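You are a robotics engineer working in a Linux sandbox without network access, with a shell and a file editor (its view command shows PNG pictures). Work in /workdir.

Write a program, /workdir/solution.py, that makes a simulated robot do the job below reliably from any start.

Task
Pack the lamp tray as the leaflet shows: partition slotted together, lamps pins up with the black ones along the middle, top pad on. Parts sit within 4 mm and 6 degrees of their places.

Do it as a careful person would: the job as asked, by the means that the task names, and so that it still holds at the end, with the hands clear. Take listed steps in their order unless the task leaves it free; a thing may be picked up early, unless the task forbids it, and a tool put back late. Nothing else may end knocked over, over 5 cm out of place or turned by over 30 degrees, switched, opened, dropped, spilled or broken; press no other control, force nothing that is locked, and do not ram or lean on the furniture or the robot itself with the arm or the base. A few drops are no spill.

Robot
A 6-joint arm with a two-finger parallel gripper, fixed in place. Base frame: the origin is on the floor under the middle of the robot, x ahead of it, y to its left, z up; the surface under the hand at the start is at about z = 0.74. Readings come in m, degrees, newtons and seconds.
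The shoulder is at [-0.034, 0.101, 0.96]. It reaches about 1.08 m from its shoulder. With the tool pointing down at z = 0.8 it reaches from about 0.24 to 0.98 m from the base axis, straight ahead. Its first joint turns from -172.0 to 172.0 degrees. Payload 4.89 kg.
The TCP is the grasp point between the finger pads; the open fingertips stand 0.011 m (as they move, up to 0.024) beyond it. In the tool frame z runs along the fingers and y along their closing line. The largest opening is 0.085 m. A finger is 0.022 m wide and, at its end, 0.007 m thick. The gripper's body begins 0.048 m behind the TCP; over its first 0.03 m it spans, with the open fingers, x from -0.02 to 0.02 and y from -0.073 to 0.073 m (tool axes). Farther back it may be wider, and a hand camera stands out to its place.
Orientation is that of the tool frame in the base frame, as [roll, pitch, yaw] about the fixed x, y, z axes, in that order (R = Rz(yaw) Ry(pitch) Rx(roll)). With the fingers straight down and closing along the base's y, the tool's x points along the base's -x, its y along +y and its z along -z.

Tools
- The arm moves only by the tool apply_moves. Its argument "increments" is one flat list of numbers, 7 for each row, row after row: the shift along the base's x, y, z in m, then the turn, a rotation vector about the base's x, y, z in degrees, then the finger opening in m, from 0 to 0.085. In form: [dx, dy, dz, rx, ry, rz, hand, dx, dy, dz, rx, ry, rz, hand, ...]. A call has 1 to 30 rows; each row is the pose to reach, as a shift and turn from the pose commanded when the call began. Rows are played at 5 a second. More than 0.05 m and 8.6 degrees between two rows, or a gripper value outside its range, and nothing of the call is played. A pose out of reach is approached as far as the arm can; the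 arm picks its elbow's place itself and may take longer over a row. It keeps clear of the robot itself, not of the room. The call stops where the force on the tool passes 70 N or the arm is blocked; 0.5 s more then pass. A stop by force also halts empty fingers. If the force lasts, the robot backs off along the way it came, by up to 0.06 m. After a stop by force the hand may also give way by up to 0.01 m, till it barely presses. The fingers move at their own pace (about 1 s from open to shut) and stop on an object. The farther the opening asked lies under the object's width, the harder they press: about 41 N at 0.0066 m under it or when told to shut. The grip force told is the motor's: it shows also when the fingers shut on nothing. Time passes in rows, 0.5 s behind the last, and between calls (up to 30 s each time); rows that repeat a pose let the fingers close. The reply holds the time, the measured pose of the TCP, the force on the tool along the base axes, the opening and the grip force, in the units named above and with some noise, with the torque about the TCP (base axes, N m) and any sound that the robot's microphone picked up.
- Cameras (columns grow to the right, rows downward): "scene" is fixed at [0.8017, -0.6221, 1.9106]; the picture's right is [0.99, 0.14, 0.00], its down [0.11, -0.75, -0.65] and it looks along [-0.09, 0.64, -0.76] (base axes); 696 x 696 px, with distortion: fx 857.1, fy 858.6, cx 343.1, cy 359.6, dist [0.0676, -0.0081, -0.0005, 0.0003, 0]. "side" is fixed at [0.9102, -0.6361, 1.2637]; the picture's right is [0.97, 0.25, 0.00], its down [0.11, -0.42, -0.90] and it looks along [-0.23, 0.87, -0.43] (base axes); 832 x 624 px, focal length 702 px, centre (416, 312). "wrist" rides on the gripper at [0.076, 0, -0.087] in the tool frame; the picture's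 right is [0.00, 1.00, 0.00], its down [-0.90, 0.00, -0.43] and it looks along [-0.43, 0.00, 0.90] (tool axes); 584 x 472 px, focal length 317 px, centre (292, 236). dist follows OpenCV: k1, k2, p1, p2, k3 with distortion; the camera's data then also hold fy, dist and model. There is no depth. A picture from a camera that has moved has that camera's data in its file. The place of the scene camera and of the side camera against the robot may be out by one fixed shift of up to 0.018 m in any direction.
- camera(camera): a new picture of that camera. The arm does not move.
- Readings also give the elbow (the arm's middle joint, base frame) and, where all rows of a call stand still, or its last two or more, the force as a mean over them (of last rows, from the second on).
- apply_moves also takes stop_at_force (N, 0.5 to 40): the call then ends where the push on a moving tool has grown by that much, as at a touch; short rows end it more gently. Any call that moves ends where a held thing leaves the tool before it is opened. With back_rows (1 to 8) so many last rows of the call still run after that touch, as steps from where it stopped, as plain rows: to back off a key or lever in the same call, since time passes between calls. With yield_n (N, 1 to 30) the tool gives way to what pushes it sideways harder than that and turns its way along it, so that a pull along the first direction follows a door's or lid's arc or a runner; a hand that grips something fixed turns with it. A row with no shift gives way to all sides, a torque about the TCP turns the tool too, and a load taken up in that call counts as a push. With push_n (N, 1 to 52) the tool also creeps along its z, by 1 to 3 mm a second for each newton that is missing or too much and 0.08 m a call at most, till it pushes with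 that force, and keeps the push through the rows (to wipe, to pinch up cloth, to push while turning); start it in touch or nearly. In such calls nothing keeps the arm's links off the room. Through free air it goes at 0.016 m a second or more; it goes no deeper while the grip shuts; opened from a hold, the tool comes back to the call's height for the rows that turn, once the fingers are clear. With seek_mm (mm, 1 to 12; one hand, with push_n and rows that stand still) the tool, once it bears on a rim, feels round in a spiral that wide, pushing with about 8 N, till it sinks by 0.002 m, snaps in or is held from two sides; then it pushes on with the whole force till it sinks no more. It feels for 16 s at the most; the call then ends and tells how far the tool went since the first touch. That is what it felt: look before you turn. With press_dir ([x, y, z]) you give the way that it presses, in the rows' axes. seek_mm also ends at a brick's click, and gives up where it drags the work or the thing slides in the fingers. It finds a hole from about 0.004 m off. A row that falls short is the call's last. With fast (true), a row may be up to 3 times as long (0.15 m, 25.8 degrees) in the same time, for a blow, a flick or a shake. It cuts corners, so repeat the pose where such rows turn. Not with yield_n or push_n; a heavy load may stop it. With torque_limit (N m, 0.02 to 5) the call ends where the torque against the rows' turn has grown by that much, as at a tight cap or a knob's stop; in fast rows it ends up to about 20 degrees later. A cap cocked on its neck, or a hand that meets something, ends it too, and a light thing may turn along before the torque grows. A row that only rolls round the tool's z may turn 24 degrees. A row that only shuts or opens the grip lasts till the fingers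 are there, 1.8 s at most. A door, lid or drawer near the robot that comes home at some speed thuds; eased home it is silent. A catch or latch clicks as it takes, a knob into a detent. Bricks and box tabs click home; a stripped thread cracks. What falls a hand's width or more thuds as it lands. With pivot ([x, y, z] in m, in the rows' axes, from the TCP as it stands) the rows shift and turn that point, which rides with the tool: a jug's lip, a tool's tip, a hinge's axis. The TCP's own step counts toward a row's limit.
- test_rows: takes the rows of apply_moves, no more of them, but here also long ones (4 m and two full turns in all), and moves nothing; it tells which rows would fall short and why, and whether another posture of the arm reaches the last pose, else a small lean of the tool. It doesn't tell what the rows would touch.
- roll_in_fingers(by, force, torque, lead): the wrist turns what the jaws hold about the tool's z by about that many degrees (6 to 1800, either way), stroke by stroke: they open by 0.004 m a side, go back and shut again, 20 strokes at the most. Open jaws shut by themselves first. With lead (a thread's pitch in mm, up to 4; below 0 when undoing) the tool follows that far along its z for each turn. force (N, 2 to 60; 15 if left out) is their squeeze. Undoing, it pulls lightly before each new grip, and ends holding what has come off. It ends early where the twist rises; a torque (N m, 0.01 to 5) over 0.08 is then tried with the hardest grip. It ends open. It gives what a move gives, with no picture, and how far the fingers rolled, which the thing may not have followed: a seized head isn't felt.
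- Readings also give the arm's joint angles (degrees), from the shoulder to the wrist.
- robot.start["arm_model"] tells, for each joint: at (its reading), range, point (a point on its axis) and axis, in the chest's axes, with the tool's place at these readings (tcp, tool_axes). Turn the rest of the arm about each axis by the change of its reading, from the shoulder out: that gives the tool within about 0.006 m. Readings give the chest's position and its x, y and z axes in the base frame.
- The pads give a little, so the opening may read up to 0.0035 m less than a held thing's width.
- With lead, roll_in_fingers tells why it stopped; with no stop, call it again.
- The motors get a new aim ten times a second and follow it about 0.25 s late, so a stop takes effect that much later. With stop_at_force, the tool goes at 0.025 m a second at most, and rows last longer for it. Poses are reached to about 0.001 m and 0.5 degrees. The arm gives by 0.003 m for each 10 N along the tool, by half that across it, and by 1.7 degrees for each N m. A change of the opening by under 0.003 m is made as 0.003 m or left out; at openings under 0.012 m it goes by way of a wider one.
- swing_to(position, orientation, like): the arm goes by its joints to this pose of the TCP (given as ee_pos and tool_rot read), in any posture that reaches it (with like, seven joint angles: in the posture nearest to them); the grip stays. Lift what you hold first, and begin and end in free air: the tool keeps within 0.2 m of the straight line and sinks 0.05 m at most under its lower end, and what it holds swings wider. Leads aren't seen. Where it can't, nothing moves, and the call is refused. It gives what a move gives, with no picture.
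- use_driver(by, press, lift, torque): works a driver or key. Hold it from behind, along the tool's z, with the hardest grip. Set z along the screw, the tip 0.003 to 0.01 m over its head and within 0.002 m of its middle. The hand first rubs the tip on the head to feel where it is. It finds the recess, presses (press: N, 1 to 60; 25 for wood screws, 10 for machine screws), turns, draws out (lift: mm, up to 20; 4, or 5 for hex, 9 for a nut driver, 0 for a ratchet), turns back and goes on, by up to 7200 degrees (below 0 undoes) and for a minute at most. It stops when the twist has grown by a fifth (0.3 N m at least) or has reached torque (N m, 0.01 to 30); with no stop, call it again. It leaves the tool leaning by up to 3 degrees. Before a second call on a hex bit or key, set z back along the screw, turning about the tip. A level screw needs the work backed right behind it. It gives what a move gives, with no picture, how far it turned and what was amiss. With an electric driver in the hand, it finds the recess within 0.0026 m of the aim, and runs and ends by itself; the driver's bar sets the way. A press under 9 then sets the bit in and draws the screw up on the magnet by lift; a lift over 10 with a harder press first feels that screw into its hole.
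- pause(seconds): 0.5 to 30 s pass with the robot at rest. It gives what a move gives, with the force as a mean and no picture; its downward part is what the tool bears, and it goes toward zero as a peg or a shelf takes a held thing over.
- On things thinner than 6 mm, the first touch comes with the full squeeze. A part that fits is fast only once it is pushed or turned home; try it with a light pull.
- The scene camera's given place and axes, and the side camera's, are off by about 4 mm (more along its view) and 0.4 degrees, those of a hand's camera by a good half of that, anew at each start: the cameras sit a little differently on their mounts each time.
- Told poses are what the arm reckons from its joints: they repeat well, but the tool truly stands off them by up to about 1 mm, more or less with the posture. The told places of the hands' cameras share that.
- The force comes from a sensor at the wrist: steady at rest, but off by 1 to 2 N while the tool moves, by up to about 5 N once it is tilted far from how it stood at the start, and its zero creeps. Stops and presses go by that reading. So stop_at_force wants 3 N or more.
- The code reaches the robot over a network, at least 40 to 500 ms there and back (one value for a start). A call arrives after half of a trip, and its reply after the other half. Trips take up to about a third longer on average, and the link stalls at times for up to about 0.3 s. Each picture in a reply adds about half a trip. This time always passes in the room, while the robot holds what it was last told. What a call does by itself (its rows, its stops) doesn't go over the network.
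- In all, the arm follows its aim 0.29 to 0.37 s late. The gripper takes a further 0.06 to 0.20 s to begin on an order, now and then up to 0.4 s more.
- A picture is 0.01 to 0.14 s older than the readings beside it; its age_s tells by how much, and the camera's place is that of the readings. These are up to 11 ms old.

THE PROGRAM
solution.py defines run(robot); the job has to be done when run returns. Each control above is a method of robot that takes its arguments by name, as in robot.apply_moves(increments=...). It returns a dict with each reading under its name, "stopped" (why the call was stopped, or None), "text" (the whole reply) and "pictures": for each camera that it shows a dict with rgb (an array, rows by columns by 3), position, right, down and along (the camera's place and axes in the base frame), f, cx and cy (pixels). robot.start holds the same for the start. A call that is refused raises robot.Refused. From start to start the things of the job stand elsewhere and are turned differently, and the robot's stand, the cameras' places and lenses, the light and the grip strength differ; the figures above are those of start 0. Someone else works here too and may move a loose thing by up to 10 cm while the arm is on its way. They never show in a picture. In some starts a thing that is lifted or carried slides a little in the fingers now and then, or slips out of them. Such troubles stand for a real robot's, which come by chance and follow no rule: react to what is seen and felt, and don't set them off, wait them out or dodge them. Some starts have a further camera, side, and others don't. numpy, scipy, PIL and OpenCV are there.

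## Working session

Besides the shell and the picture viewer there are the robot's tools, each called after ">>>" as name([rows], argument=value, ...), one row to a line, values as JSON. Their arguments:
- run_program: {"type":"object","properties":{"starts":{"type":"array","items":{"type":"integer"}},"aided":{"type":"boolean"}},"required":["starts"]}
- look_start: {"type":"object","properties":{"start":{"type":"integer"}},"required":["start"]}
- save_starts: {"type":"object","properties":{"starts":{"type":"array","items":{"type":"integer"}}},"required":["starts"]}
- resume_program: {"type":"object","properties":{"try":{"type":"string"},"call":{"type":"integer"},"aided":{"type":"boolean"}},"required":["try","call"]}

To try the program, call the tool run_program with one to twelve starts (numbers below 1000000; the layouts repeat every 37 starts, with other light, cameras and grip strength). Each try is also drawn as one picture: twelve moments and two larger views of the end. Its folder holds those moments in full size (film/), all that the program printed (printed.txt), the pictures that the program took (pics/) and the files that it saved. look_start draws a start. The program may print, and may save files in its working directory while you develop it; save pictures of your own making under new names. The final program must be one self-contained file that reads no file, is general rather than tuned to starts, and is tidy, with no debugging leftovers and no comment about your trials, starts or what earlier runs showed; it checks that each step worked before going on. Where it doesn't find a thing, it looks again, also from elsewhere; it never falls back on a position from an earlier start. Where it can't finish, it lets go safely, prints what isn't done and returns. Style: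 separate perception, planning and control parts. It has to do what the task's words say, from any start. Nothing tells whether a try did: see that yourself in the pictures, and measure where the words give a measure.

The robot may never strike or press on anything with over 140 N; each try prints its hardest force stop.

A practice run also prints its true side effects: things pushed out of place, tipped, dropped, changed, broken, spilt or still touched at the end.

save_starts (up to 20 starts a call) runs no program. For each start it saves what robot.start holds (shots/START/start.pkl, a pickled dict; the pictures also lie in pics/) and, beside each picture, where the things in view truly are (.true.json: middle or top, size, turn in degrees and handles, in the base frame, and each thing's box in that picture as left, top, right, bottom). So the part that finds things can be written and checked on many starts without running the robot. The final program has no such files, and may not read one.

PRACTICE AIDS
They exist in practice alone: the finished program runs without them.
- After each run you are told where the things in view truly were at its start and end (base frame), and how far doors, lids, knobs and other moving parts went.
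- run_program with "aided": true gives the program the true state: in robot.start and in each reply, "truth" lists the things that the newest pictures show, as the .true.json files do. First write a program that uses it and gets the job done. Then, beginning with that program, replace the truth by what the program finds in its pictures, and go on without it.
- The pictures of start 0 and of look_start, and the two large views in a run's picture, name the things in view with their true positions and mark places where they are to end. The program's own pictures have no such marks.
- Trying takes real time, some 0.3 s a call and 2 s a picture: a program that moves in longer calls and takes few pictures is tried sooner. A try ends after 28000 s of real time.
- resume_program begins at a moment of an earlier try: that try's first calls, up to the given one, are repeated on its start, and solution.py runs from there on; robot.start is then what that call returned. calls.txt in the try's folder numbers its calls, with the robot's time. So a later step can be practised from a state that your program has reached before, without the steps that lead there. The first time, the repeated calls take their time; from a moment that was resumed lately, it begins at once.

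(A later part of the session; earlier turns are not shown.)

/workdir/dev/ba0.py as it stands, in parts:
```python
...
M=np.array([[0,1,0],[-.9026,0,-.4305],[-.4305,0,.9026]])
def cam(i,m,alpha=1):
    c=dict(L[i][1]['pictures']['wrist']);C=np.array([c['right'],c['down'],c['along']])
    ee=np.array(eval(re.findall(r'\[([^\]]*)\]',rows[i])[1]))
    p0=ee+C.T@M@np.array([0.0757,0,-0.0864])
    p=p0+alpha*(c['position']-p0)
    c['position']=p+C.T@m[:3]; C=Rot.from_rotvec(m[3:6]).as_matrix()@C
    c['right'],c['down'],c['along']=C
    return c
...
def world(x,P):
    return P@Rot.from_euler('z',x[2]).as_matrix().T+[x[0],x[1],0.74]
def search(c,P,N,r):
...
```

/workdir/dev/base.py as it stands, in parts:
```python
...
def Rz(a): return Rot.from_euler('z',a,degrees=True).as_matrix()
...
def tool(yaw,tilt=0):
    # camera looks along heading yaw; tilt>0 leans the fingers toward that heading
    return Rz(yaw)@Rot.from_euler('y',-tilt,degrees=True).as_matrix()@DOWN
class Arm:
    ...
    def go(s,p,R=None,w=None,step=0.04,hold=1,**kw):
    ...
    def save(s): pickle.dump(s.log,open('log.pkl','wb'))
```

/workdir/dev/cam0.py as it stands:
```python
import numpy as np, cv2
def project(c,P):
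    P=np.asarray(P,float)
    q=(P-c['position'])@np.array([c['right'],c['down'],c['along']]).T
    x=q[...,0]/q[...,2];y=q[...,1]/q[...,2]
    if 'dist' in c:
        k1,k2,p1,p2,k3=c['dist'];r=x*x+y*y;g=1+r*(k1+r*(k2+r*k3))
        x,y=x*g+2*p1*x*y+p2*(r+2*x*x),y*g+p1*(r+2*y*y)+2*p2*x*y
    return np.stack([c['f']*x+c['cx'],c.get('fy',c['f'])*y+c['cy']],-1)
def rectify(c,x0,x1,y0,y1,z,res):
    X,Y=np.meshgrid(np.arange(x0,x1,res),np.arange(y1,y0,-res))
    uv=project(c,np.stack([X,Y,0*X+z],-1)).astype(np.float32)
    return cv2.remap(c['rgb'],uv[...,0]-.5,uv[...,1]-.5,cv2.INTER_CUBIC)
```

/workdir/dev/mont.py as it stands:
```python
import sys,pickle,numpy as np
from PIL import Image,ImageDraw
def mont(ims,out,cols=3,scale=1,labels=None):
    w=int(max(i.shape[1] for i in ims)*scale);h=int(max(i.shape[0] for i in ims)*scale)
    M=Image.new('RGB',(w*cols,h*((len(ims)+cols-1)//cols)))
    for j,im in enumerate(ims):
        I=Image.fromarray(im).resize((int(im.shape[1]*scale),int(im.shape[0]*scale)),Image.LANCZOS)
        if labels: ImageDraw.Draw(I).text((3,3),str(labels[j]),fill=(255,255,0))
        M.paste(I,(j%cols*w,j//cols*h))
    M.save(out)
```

View /workdir/v/a.png

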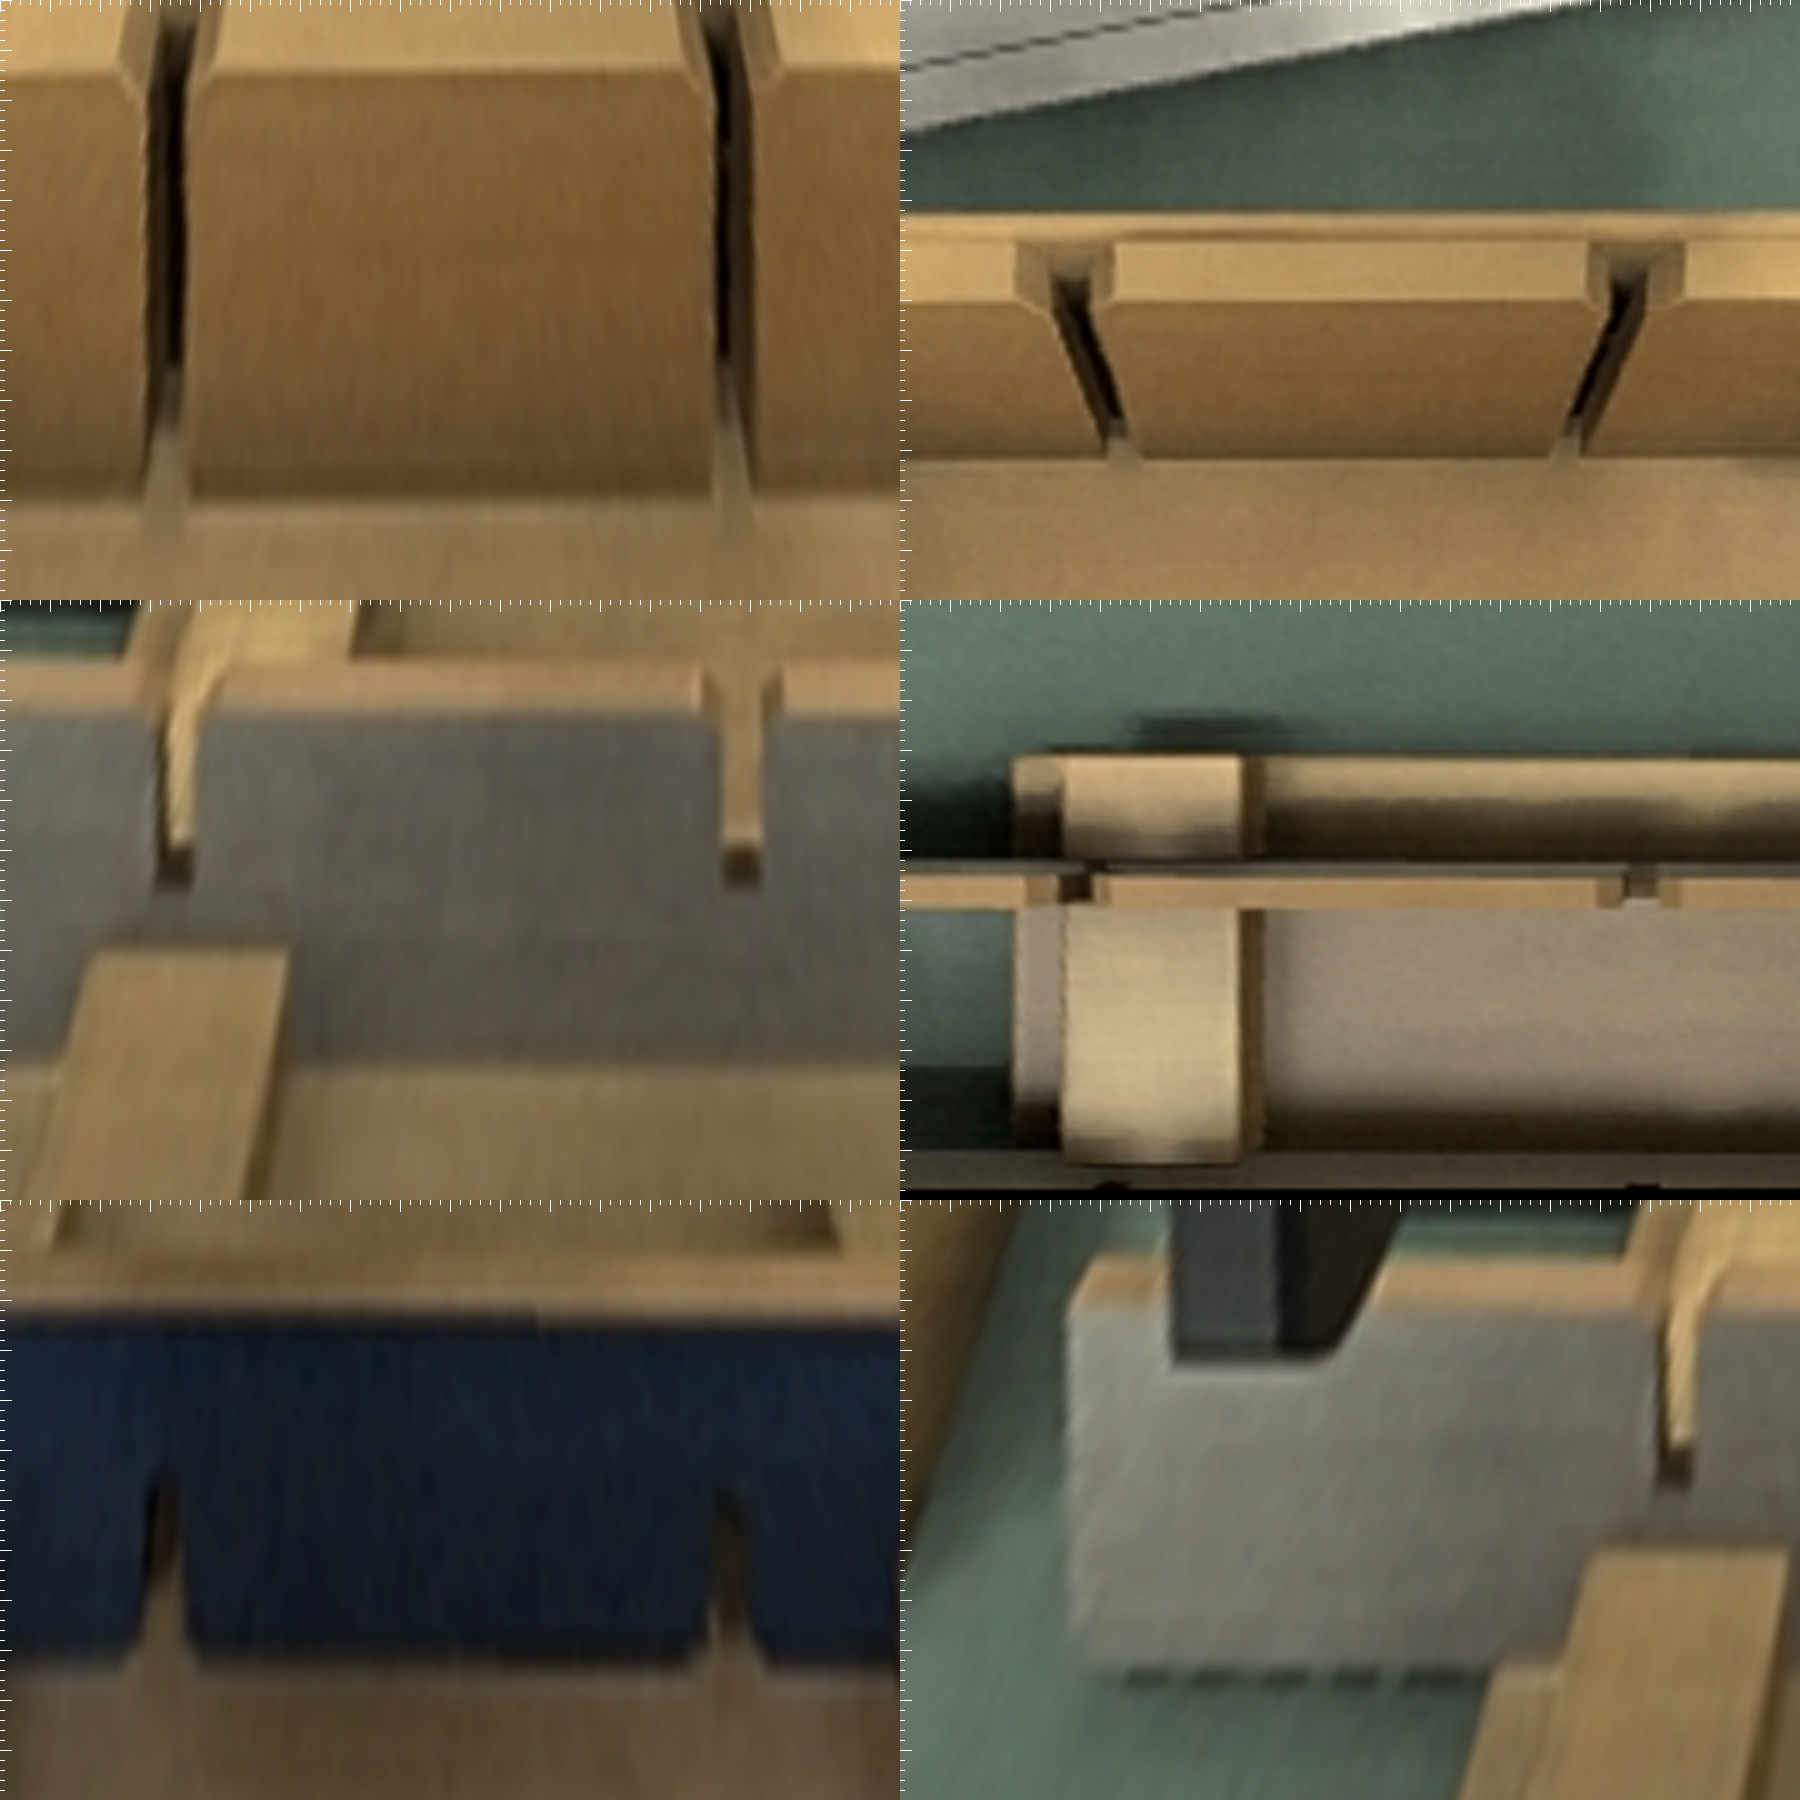

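```bash
cd /workdir
cat dev/base.py > solution.py; cat >> solution.py <<'E'
def run(robot):
    a=Arm(robot)
    import builtins
    def err(o,tag=''):
        R=Rot.from_euler('xyz',o['tool_rot'],degrees=True).as_matrix()
        print('   E',tag,np.round((o['ee_pos']-a.p)*1e3,1),np.round(Rot.from_matrix(R@a.R.T).as_rotvec(degrees=True),2),o['force'],o['width'],o['grasp_force'],o['stopped'],o['time'])
    def shot(tag,cam='wrist'):
        o=robot.camera(camera=cam); o['read']=a.last; a.log.append((tag,o))
    err(a.go([0.72,0.25,0.9],tool(20),hold=0),'big'); err(robot.pause(seconds=0.5),'p');err(robot.pause(seconds=2),'p')
    for k in range(4): err(a.go(a.p+[0.0003,0,0],hold=0),'x+.3')
    for k in range(4): err(a.go(a.p+[0,-0.0003,0],hold=0),'y-.3')
    for k in range(4): err(a.go(a.p,Rz(0.15)@a.R,hold=0),'yaw+.15')
    for k in range(4): err(a.go(a.p+[0,0,-0.004],hold=0),'z-4')
    for k in range(3): err(a.go(a.p+[0,0,-0.02],hold=0,stop_at_force=4),'z-20 slow')
    for k in range(2): err(a.go(a.p+[0,0,0.04],hold=0),'z+40')
    # long strip
    S=np.array([0.8572,0.0252,0.790])
    a.go(S+[0,0,0.1],tool(-55),w=0.018,hold=4); shot('above')
    err(a.go(S,step=0.02,stop_at_force=6),'down'); shot('at')
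    err(a.go(S,w=0.0),'shut'); shot('shut')
    err(a.go(S+[0,0,0.07],step=0.01),'lift'); shot('held'); shot('held','scene')
    err(a.go(S+[0,0,0.0],step=0.01,stop_at_force=6),'back')
    err(a.go(S,w=0.018),'open'); a.go(S+[0,0,0.1])
    S=np.array([0.7732,-0.0328,0.790])
    a.go(S+[0,0,0.1],tool(-55),w=0.018); shot('above')
    err(a.go(S,step=0.02,stop_at_force=6),'down')
    err(a.go(S,w=0.0),'shut'); 
    err(a.go(S+[0,0,0.07],step=0.01),'lift'); shot('held')
    err(a.go(S+[0,0,0.0],step=0.01,stop_at_force=6),'back')
    err(a.go(S,w=0.018),'open'); a.go(S+[0,0,0.1])
    for S,y in (([0.5102,0.3403,0.801],0),([0.4572,0.2683,0.801],0)):
        S=np.array(S)
        a.go(S+[0,0,0.1],tool(y),w=0.04,hold=3)
        for d,t in (([0.06,0,0.035],0),([-0.09,0,0.01],45)):
            a.go(S+d,tool(y,t)); shot('lamp')
        a.go(S+[0,0,0.04],tool(y)); shot('above')
        err(a.go(S,step=0.02,stop_at_force=6),'down'); shot('at')
        err(a.go(S,w=0.0),'shut'); shot('shut')
        err(a.go(S+[0,0,0.07],step=0.01),'lift'); shot('held'); err(robot.pause(seconds=1),'p')
        err(a.go(S+[0,0,-0.005],step=0.01,stop_at_force=4),'back')
        err(a.go(a.p,w=0.04),'open'); err(a.go(S+[0,0,0.1]),'up')
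    a.save()
E
```

```text
(no output)
```

>>> run_program(starts=[0])

```text
start 0: the program ran to its end; ended at 118 s after 79 calls; force stops 0; side effects: none; picture: runs/004_start0/film.png
truly, at the start (base frame, m): lamp tray middle [0.743, 0.274, 0.764], turned 58.0 degrees; long partition strip middle [0.83, 0.005, 0.766], turned -55.0 degrees; long partition strip middle [0.858, 0.024, 0.766], turned -55.0 degrees; short partition strip middle [0.746, -0.053, 0.766], turned -55.0 degrees; short partition strip middle [0.774, -0.034, 0.766], turned -55.0 degrees; short partition strip middle [0.802, -0.014, 0.766], turned -55.0 degrees; white spot lamp middle [0.641, 0.072, 0.769], turned 33.0 degrees; white spot lamp middle [0.395, 0.321, 0.769], turned -78.0 degrees; white spot lamp middle [0.655, 0.666, 0.769], turned -133.0 degrees; white spot lamp middle [0.511, 0.339, 0.769], turned -101.0 degrees; black spot lamp middle [0.458, 0.267, 0.769], turned -52.0 degrees; black spot lamp middle [0.341, 0.4, 0.769], turned 174.0 degrees; black spot lamp middle [0.498, 0.203, 0.769], turned -139.0 degrees; black spot lamp middle [0.585, 0.509, 0.769], turned -117.0 degrees; white spot lamp middle [0.471, 0.458, 0.769], turned 146.0 degrees; white spot lamp middle [0.663, 0.427, 0.769], turned 36.0 degrees
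truly, at the end (base frame, m): lamp tray middle [0.743, 0.274, 0.764], turned 58.0 degrees; long partition strip middle [0.83, 0.005, 0.766], turned -55.0 degrees; long partition strip middle [0.857, 0.024, 0.766], turned -55.0 degrees; short partition strip middle [0.746, -0.054, 0.766], turned -55.0 degrees; short partition strip middle [0.774, -0.034, 0.766], turned -55.0 degrees; short partition strip middle [0.802, -0.015, 0.766], turned -55.0 degrees; white spot lamp middle [0.641, 0.072, 0.769], turned 33.0 degrees; white spot lamp middle [0.395, 0.321, 0.769], turned -78.0 degrees; white spot lamp middle [0.655, 0.666, 0.769], turned -133.0 degrees; white spot lamp middle [0.511, 0.34, 0.769], turned -101.0 degrees; black spot lamp middle [0.458, 0.268, 0.769], turned -52.0 degrees; black spot lamp middle [0.341, 0.4, 0.769], turned 174.0 degrees; black spot lamp middle [0.498, 0.203, 0.769], turned -139.0 degrees; black spot lamp middle [0.585, 0.509, 0.769], turned -117.0 degrees; white spot lamp middle [0.471, 0.458, 0.769], turned 146.0 degrees; white spot lamp middle [0.663, 0.427, 0.769], turned 36.0 degrees
go [0.5102 0.3403 0.796 ] [0.5107, 0.3401, 0.8164] [179.9, 0.1, -180.0] None [] [-0.2, 0.2, 0.4] 0.0403 94.2
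   E open [ 0.5 -0.2 20.4] [ 0.1 -0.1  0. ] [-0.2, 0.2, 0.4] 0.0403 0.0 None 94.2
go [0.5102 0.3403 0.901 ] [0.5102, 0.3402, 0.9215] [179.9, 0.2, -180.0] None [] [-0.1, 0.9, -0.9] 0.0403 95.8
   E up [ 0.  -0.1 20.5] [ 0.1 -0.2  0. ] [-0.1, 0.9, -0.9] 0.0403 0.2 None 95.8
go [0.4572 0.2683 0.901 ] [0.4571, 0.2687, 0.9212] [179.9, 0.1, -180.0] None [] [0.1, 1.1, -0.2] 0.0403 97.8
go [0.5172 0.2683 0.836 ] [0.5173, 0.268, 0.8562] [179.9, 0.1, -180.0] None [] [-0.6, 1.2, 0.5] 0.0403 99.5
go [0.3672 0.2683 0.811 ] [0.3673, 0.2685, 0.8312] [-179.8, 44.9, -179.7] None [] [-0.1, -1.3, 0.8] 0.0403 101.8
go [0.4572 0.2683 0.841 ] [0.4573, 0.268, 0.8614] [179.7, 0.0, -179.8] None [] [0.1, 0.5, -0.2] 0.0403 104.2
go [0.4572 0.2683 0.801 ] [0.4572, 0.2683, 0.8218] [179.7, 0.1, -179.8] None [] [-0.1, 0.4, 0.1] 0.0403 107.1
   E down [ 0.   0.  20.8] [ 0.3 -0.1  0.2] [-0.1, 0.4, 0.1] 0.0403 0.1 None 107.1
go [0.4572 0.2683 0.801 ] [0.4574, 0.2681, 0.823] [179.7, 0.1, -179.8] None [] [-0.6, 0.8, 5.8] 0.0 109.0
   E shut [ 0.2 -0.2 22. ] [ 0.3 -0.1  0.2] [-0.6, 0.8, 5.8] 0.0 31.0 None 109.0
go [0.4572 0.2683 0.871 ] [0.4573, 0.2683, 0.846] [179.7, 0.1, -179.8] stopped in row 3: the held thing left the tool; the commanded pose is now the measured one [] [-0.4, 0.0, -0.2] 0.0 110.4
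   E lift [  0.1   0.  -25. ] [ 0.3 -0.1  0.2] [-0.4, 0.0, -0.2] 0.0 30.8 stopped in row 3: the held thing left the tool; the commanded pose is now the measured one 110.4
   E p [  0.1   0.  -24.8] [ 0.3 -0.1  0.2] [-0.3, -0.1, -0.2] 0.0 30.3 None 112.2
go [0.4572 0.2683 0.796 ] [0.4579, 0.2682, 0.8232] [179.7, 0.1, -179.8] stopped in row 4: the force on the tool changed by as much as was asked; the commanded pose now lies on the row's line, as far along as the tool got [] [-0.3, 0.9, 1.4] 0.0 114.3
   E back [ 0.7 -0.1 27.2] [ 0.3 -0.1  0.2] [-0.3, 0.9, 1.4] 0.0 30.5 stopped in row 4: the force on the tool changed by as much as was asked; the commanded pose now lies on the row's line, as far along as the tool got 114.3
go [0.4572 0.2683 0.796 ] [0.4578, 0.2682, 0.8232] [179.7, 0.1, -179.8] None [] [-0.2, 0.7, 0.1] 0.04 116.1
   E open [ 0.6 -0.1 27.2] [ 0.3 -0.1  0.2] [-0.2, 0.7, 0.1] 0.04 0.1 None 116.1
go [0.4572 0.2683 0.901 ] [0.4575, 0.2681, 0.9281] [179.7, 0.2, -179.8] None [] [0.1, 0.9, -0.5] 0.04 117.7
   E up [ 0.3 -0.2 27.1] [ 0.3 -0.2  0.2] [0.1, 0.9, -0.5] 0.04 0.0 None 117.7
```

```bash
cd /workdir; d=$(ls -d runs/* | tail -1); echo $d; grep '   E' $d/printed.txt | cut -c6-170; python3 -c "
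import sys;sys.path.insert(0,'dev')
from mont import *
L=pickle.load(open('$d/log.pkl','rb'))
print([(i,t) for i,(t,o) in enumerate(L)])
g=lambda i:L[i][1]['pictures']['wrist']['rgb'][:,110:480]
mont([g(i) for i in (0,1,3,6,7,8,10,12,14,18)],'v/a.png',5,1.0)
"
```

```text
runs/004_start0
big [ 0.4 -0.7 -0.2] [ 0.15  0.16 -0.  ] [-0.9, 0.6, 0.3] 0.0853 0.1 None 3.4
p [ 0.2 -0.6 -0.1] [ 0.22 -0.03 -0.1 ] [-0.9, 0.9, 0.1] 0.0853 0.1 None 4.5
p [ 0.1 -0.6 -0.1] [ 0.19  0.07 -0.1 ] [-1.0, 0.8, 0.0] 0.0853 0.1 None 7.2
x+.3 [-0.2 -0.6 -0.1] [ 0.22 -0.03 -0.1 ] [-1.0, 0.7, 0.0] 0.0853 0.0 None 8.2
x+.3 [-0.4 -0.6 -0.1] [ 0.22 -0.03 -0.1 ] [-0.9, 0.7, 0.1] 0.0853 0.0 None 9.2
x+.3 [ 0.3 -0.3 -0.2] [ 0.19  0.07 -0.1 ] [-1.2, -0.1, -0.1] 0.0853 0.0 None 10.2
x+.3 [ 0.  -0.3 -0.2] [ 0.19  0.07 -0.1 ] [-1.5, -0.1, 0.1] 0.0853 0.0 None 11.2
y-.3 [ 0.   0.  -0.2] [ 0.19  0.07 -0.1 ] [-1.2, 0.1, -0.1] 0.0853 0.1 None 12.2
y-.3 [ 0.   0.3 -0.2] [ 0.22 -0.03 -0.1 ] [-1.3, 0.0, -0.2] 0.0853 0.1 None 13.2
y-.3 [ 0.2 -0.3 -0.2] [ 0.22 -0.03 -0.1 ] [-0.7, 0.3, 0.3] 0.0853 0.0 None 14.2
y-.3 [ 0.2 -0.  -0.2] [ 0.22 -0.03 -0.1 ] [-0.9, 0.4, 0.2] 0.0853 0.0 None 15.3
yaw+.15 [ 0.2 -0.  -0.2] [ 0.19  0.07 -0.25] [-0.8, 0.2, 0.2] 0.0853 0.0 None 16.2
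yaw+.15 [ 0.2 -0.  -0.2] [ 0.22 -0.02  0.1 ] [-0.5, 0.4, -0.1] 0.0853 0.0 None 17.3
yaw+.15 [ 0.2 -0.  -0.2] [ 0.22 -0.02 -0.05] [-0.3, 0.4, -0.1] 0.0853 0.0 None 18.3
yaw+.15 [ 0.2 -0.  -0.2] [ 0.22 -0.02 -0.2 ] [-0.5, 0.5, 0.0] 0.0853 0.0 None 19.3
z-4 [ 0.3 -0.3 -0.1] [ 0.22 -0.02 -0.2 ] [-0.1, 0.4, -0.5] 0.0853 0.0 None 20.3
z-4 [ 0.1 -0.2 -0.2] [ 0.19  0.07 -0.2 ] [-0.3, 0.6, 0.4] 0.0853 0.1 None 21.3
z-4 [ 0.2 -0.3  0.1] [ 0.19  0.07 -0.2 ] [0.2, 1.0, 1.0] 0.0853 0.1 None 22.3
z-4 [ 0.1 -0.1 -0.3] [ 0.22 -0.02 -0.2 ] [0.3, 1.0, 0.6] 0.0853 0.1 None 23.2
z-20 slow [ 0.3 -0.   0.3] [ 0.22 -0.02 -0.2 ] [-0.5, 0.5, 0.3] 0.0853 0.0 None 24.8
z-20 slow [ 0.1 -0.  -0.1] [ 0.19  0.07 -0.2 ] [-0.4, 0.5, -0.4] 0.0853 0.0 None 26.4
z-20 slow [ 0.3 -0.  -0.1] [ 0.19  0.07 -0.2 ] [-0.1, 0.8, 0.1] 0.0853 0.1 None 28.0
z+40 [ 0.2 -0.2  0.1] [ 0.22 -0.02 -0.2 ] [-0.2, 1.0, -0.9] 0.0853 0.1 None 29.2
z+40 [-0.4 -0.1 -0.2] [ 0.22 -0.02 -0.2 ] [0.4, 0.9, -0.4] 0.0853 0.0 None 30.5
down [ 0.5 -0.3  0.1] [ 0.  -0.   0.2] [-0.2, 1.0, -0.6] 0.0183 0.0 None 39.2
shut [ 0.5 -0.3  0.1] [-0.   0.   0.1] [0.0, 1.1, -0.5] 0.0029 36.1 None 41.2
lift [-0.1 -0.4  0.2] [-0.   0.   0.1] [-0.7, 0.5, -0.7] 0.0029 36.4 None 44.0
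back [ 0.  -0.3 12. ] [-0.   0.   0.1] [0.0, 1.0, -0.4] 0.0029 36.3 stopped in row 8: the force on the tool changed by as much as was asked; the commanded pose now l
open [ 0.1 -0.3 12.3] [-0.   0.   0.1] [0.1, 0.9, -0.2] 0.018 0.0 None 49.4
down [ 0.  -0.2 12.9] [-0.   0.   0.1] [-0.3, 0.6, 0.0] 0.018 0.1 None 57.9
shut [ 0.  -0.2 12.9] [-0.   0.   0.1] [-0.3, 0.8, 0.0] 0.0029 35.7 None 59.7
lift [ 0.  -0.4 12.8] [-0.   0.   0.1] [-0.4, 0.3, -0.9] 0.0029 35.1 None 62.3
back [-0.1 -0.2 12.9] [-0.   0.   0.1] [0.0, 0.5, 0.0] 0.0029 35.5 None 66.3
open [-0.1 -0.3 12.9] [-0.   0.   0.1] [0.0, 0.5, -0.3] 0.018 0.0 None 67.9
down [ 0.2 -0.1 12.5] [ 0.1 -0.1  0. ] [-0.3, 0.6, 0.9] 0.04 0.0 None 82.5
shut [ 0.3 -0.3 15.2] [ 0.1 -0.2  0. ] [-2.0, -0.1, 7.7] 0.0148 40.6 None 84.5
lift [-0.1 -0.4 13. ] [ 0.1 -0.1  0. ] [-0.4, 0.7, -0.4] 0.0148 40.9 None 87.0
p [-0.1 -0.4 12.9] [ 0.1 -0.1  0. ] [-0.4, 0.5, -0.4] 0.0148 41.0 None 88.8
back [ 0.5 -0.2 20.4] [ 0.1 -0.1  0. ] [-0.1, 0.1, 1.5] 0.0148 40.9 stopped in row 9: the force on the tool changed by as much as was asked; the commanded pose now l
open [ 0.5 -0.2 20.4] [ 0.1 -0.1  0. ] [-0.2, 0.2, 0.4] 0.0403 0.0 None 94.2
up [ 0.  -0.1 20.5] [ 0.1 -0.2  0. ] [-0.1, 0.9, -0.9] 0.0403 0.2 None 95.8
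down [ 0.   0.  20.8] [ 0.3 -0.1  0.2] [-0.1, 0.4, 0.1] 0.0403 0.1 None 107.1
shut [ 0.2 -0.2 22. ] [ 0.3 -0.1  0.2] [-0.6, 0.8, 5.8] 0.0 31.0 None 109.0
lift [  0.1   0.  -25. ] [ 0.3 -0.1  0.2] [-0.4, 0.0, -0.2] 0.0 30.8 stopped in row 3: the held thing left the tool; the commanded pose is now the measured one 110.4
p [  0.1   0.  -24.8] [ 0.3 -0.1  0.2] [-0.3, -0.1, -0.2] 0.0 30.3 None 112.2
back [ 0.7 -0.1 27.2] [ 0.3 -0.1  0.2] [-0.3, 0.9, 1.4] 0.0 30.5 stopped in row 4: the force on the tool changed by as much as was asked; the commanded pose now lies
open [ 0.6 -0.1 27.2] [ 0.3 -0.1  0.2] [-0.2, 0.7, 0.1] 0.04 0.1 None 116.1
up [ 0.3 -0.2 27.1] [ 0.3 -0.2  0.2] [0.1, 0.9, -0.5] 0.04 0.0 None 117.7
[(0, 'above'), (1, 'at'), (2, 'shut'), (3, 'held'), (4, 'held'), (5, 'above'), (6, 'held'), (7, 'lamp'), (8, 'lamp'), (9, 'above'), (10, 'at'), (11, 'shut'), (12, 'held'), (13, 'lamp'), (14, 'lamp'), (15, 'above'), (16, 'at'), (17, 'shut'), (18, 'held')]
```

View /workdir/v/a.png

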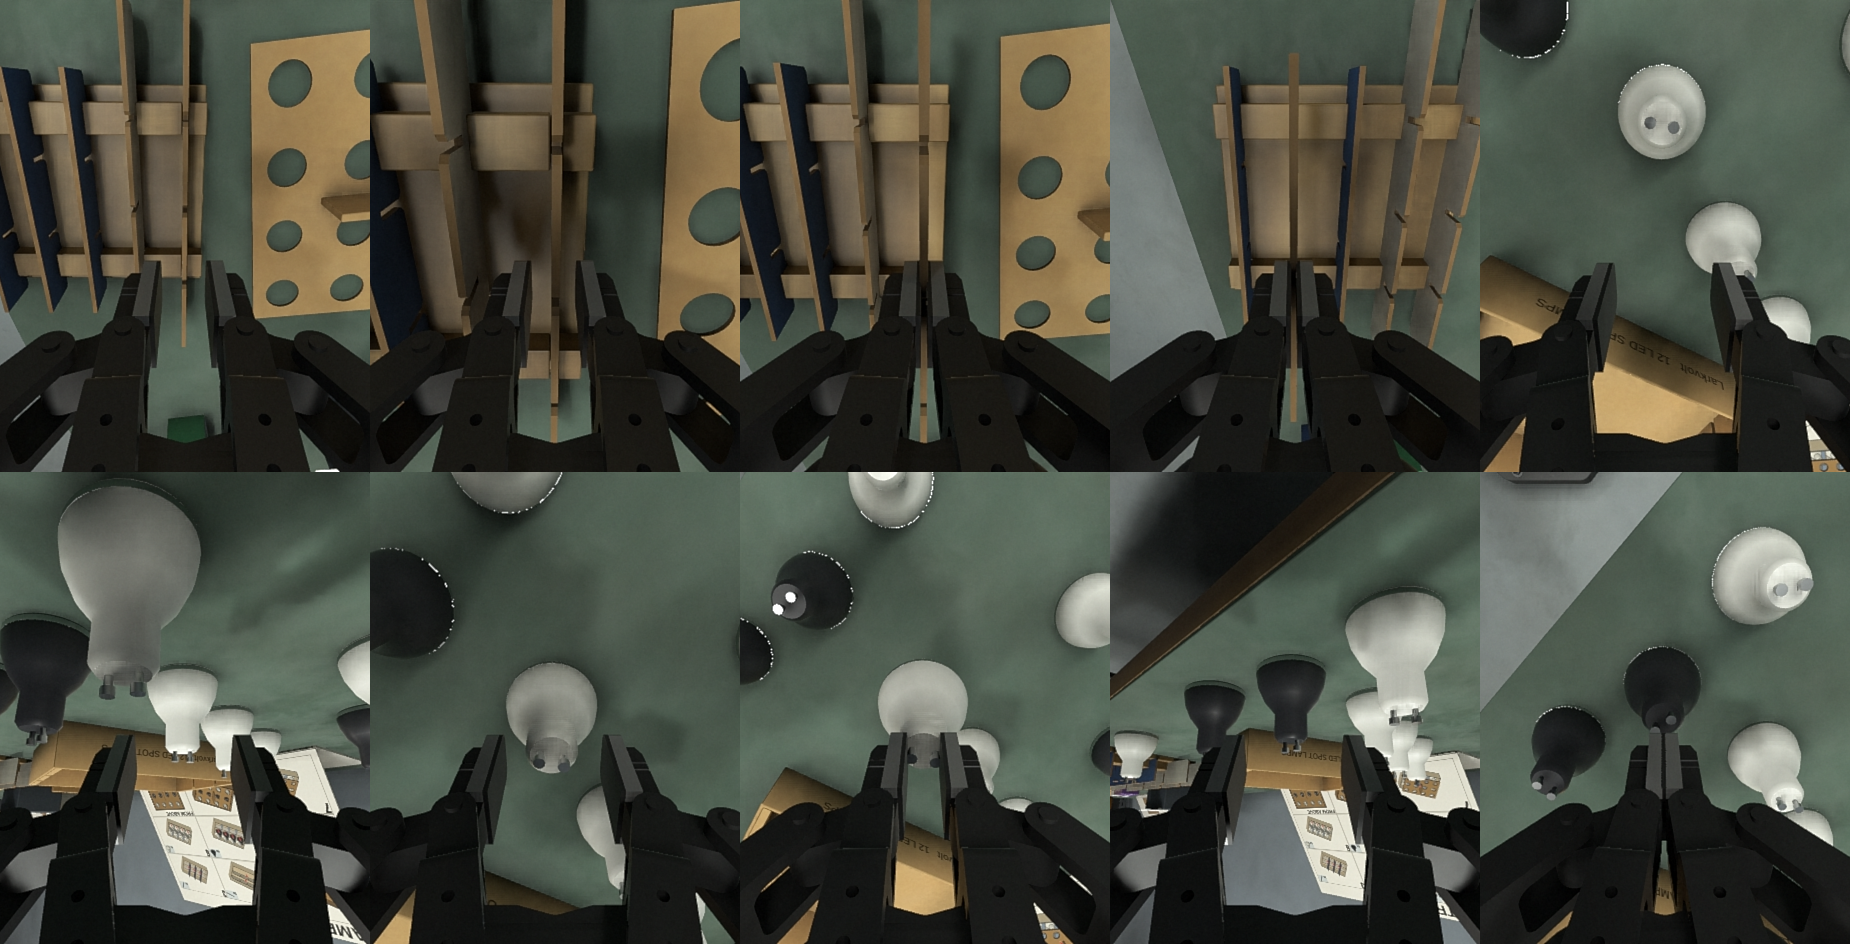

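```bash
cd /workdir
cat > dev/t2.py <<'E'
from ba0 import *
x=np.load('dev/x0.npy');x[3:6]=np.array([-0.4209,2.6321,-2.0563])*1e-3;x[6:9]=np.radians([-0.1299,0.0506,-0.0296])
L2=pickle.load(open('runs/004_start0/log.pkl','rb'))
def cam2(i):
    c=dict(L2[i][1]['pictures']['wrist']);C=np.array([c['right'],c['down'],c['along']]);m=x[3:9]
    c['position']=L2[i][1]['read']['ee_pos']+C.T@M@np.array([0.0757,0,-0.0864])+C.T@m[:3]
    c['right'],c['down'],c['along']=Rot.from_rotvec(m[3:6]).as_matrix()@C
    return c
def rect(c,o,u,v,w,h,res=0.0001,g=1.4):
    a,b=np.meshgrid(np.arange(-w,w,res),np.arange(h,-h,-res))
    uv=project(c,np.array(o)+a[...,None]*u+b[...,None]*v).astype(np.float32)
    im=cv2.remap(c['rgb'],uv[...,0]-.5,uv[...,1]-.5,cv2.INTER_CUBIC)
    im=np.clip(im*g,0,255).astype(np.uint8)
    for k in range(0,im.shape[1],int(round(.001/res))): im[:(12 if (k-im.shape[1]//2)%round(.005/res)==0 else 5),k]=255
    for k in range(0,im.shape[0],int(round(.001/res))): im[k,:(12 if (k-im.shape[0]//2)%round(.005/res)==0 else 5)]=255
    return im
X,Y,Z=np.eye(3)
if __name__=='__main__':
    ims=[rect(cam2(14),[.4572,.2683,.77],Y,Z,.03,.035,g=2.5),rect(cam2(7),[.5102,.3403,.799],X,Y,.03,.035),rect(cam2(13),[.4572,.2683,.799],X,Y,.03,.035,g=2.5)]
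    mont(ims,'v/a.png',3)
    # pad fit
    def pad(d):
        a,b,r,px,py,h=d;P=[];N=[]
        for s in(1,-1):
            for t in np.linspace(-.95,.95,30): P+=[(t*.11,s*b,h),(s*a,t*.08,h)];N+=[(0,s,0),(s,0,0)]
        for i in(-1.5,-.5,.5,1.5):
            for j in(-1,0,1):
                for t in np.arange(16)*np.pi/8: P.append((i*px+r*np.cos(t),j*py+r*np.sin(t),h));N.append((-np.cos(t),-np.sin(t),0))
        return np.array(P),np.array(N)
    C=[cam(i,x[3:9],0) for i in (17,16,15,11,14)]
    c=C[0];R=np.array([c['right'],c['down'],c['along']]);q=[]
    for uv in((141,164),(434,133),(192,330)):
        d=R.T@[(uv[0]-292)/317.1,(uv[1]-236)/317.1,1];q.append(c['position']+d*(.743-c['position'][2])/d[2])
    ce=(q[1]+q[2])/2;y=np.r_[ce[:2],np.arctan2(*(q[1]-q[0])[1::-1]),np.linalg.norm(q[1]-q[0])/2,np.linalg.norm(q[2]-q[0])/2,.014,.0565,.0565,.003];print(y)
    for r in(5,3,2,2):
        P,N=pad(y[3:]);W=world(y,P);Nw=world(y,N)-world(y,0*N);obs=[]
        for c in C:
            o=search(c,W,Nw,r);obs.append((o[0],o[1],o[2]&(((c['position']-W)*Nw).sum(1)<0)))
        f=lambda y:np.concatenate([((project(c,world(y,pad(y[3:])[0]))-o[0])*o[1]).sum(1)[o[2]] for c,o in zip(C,obs)])
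        s=least_squares(f,y,loss='cauchy',f_scale=r/6,x_scale=1e-3);y=s.x
    print(y[:3],y[3:]*1e3,np.median(abs(s.fun)))
    u=np.array([np.cos(y[2]),np.sin(y[2]),0]);v=np.cross(Z,u);o=np.r_[y[:2],.74]
    k=np.sign((C[1]['position']-o)@u)
    mont([rect(C[1],o+k*u*.0025+Z*.02,v,Z,.04,.025),rect(C[0],o+Z*.033,v,u,.04,.025)],'v/b.png',2)
E
python3 dev/t2.py
```

```text
[0.9713 0.1006 2.2861 0.111  0.0826 0.014  0.0565 0.0565 0.003 ]
[0.9716 0.1006 2.2865] [111.624   83.2269  14.5216  57.0017  57.0437   3.641 ] 0.07804077060190362
```

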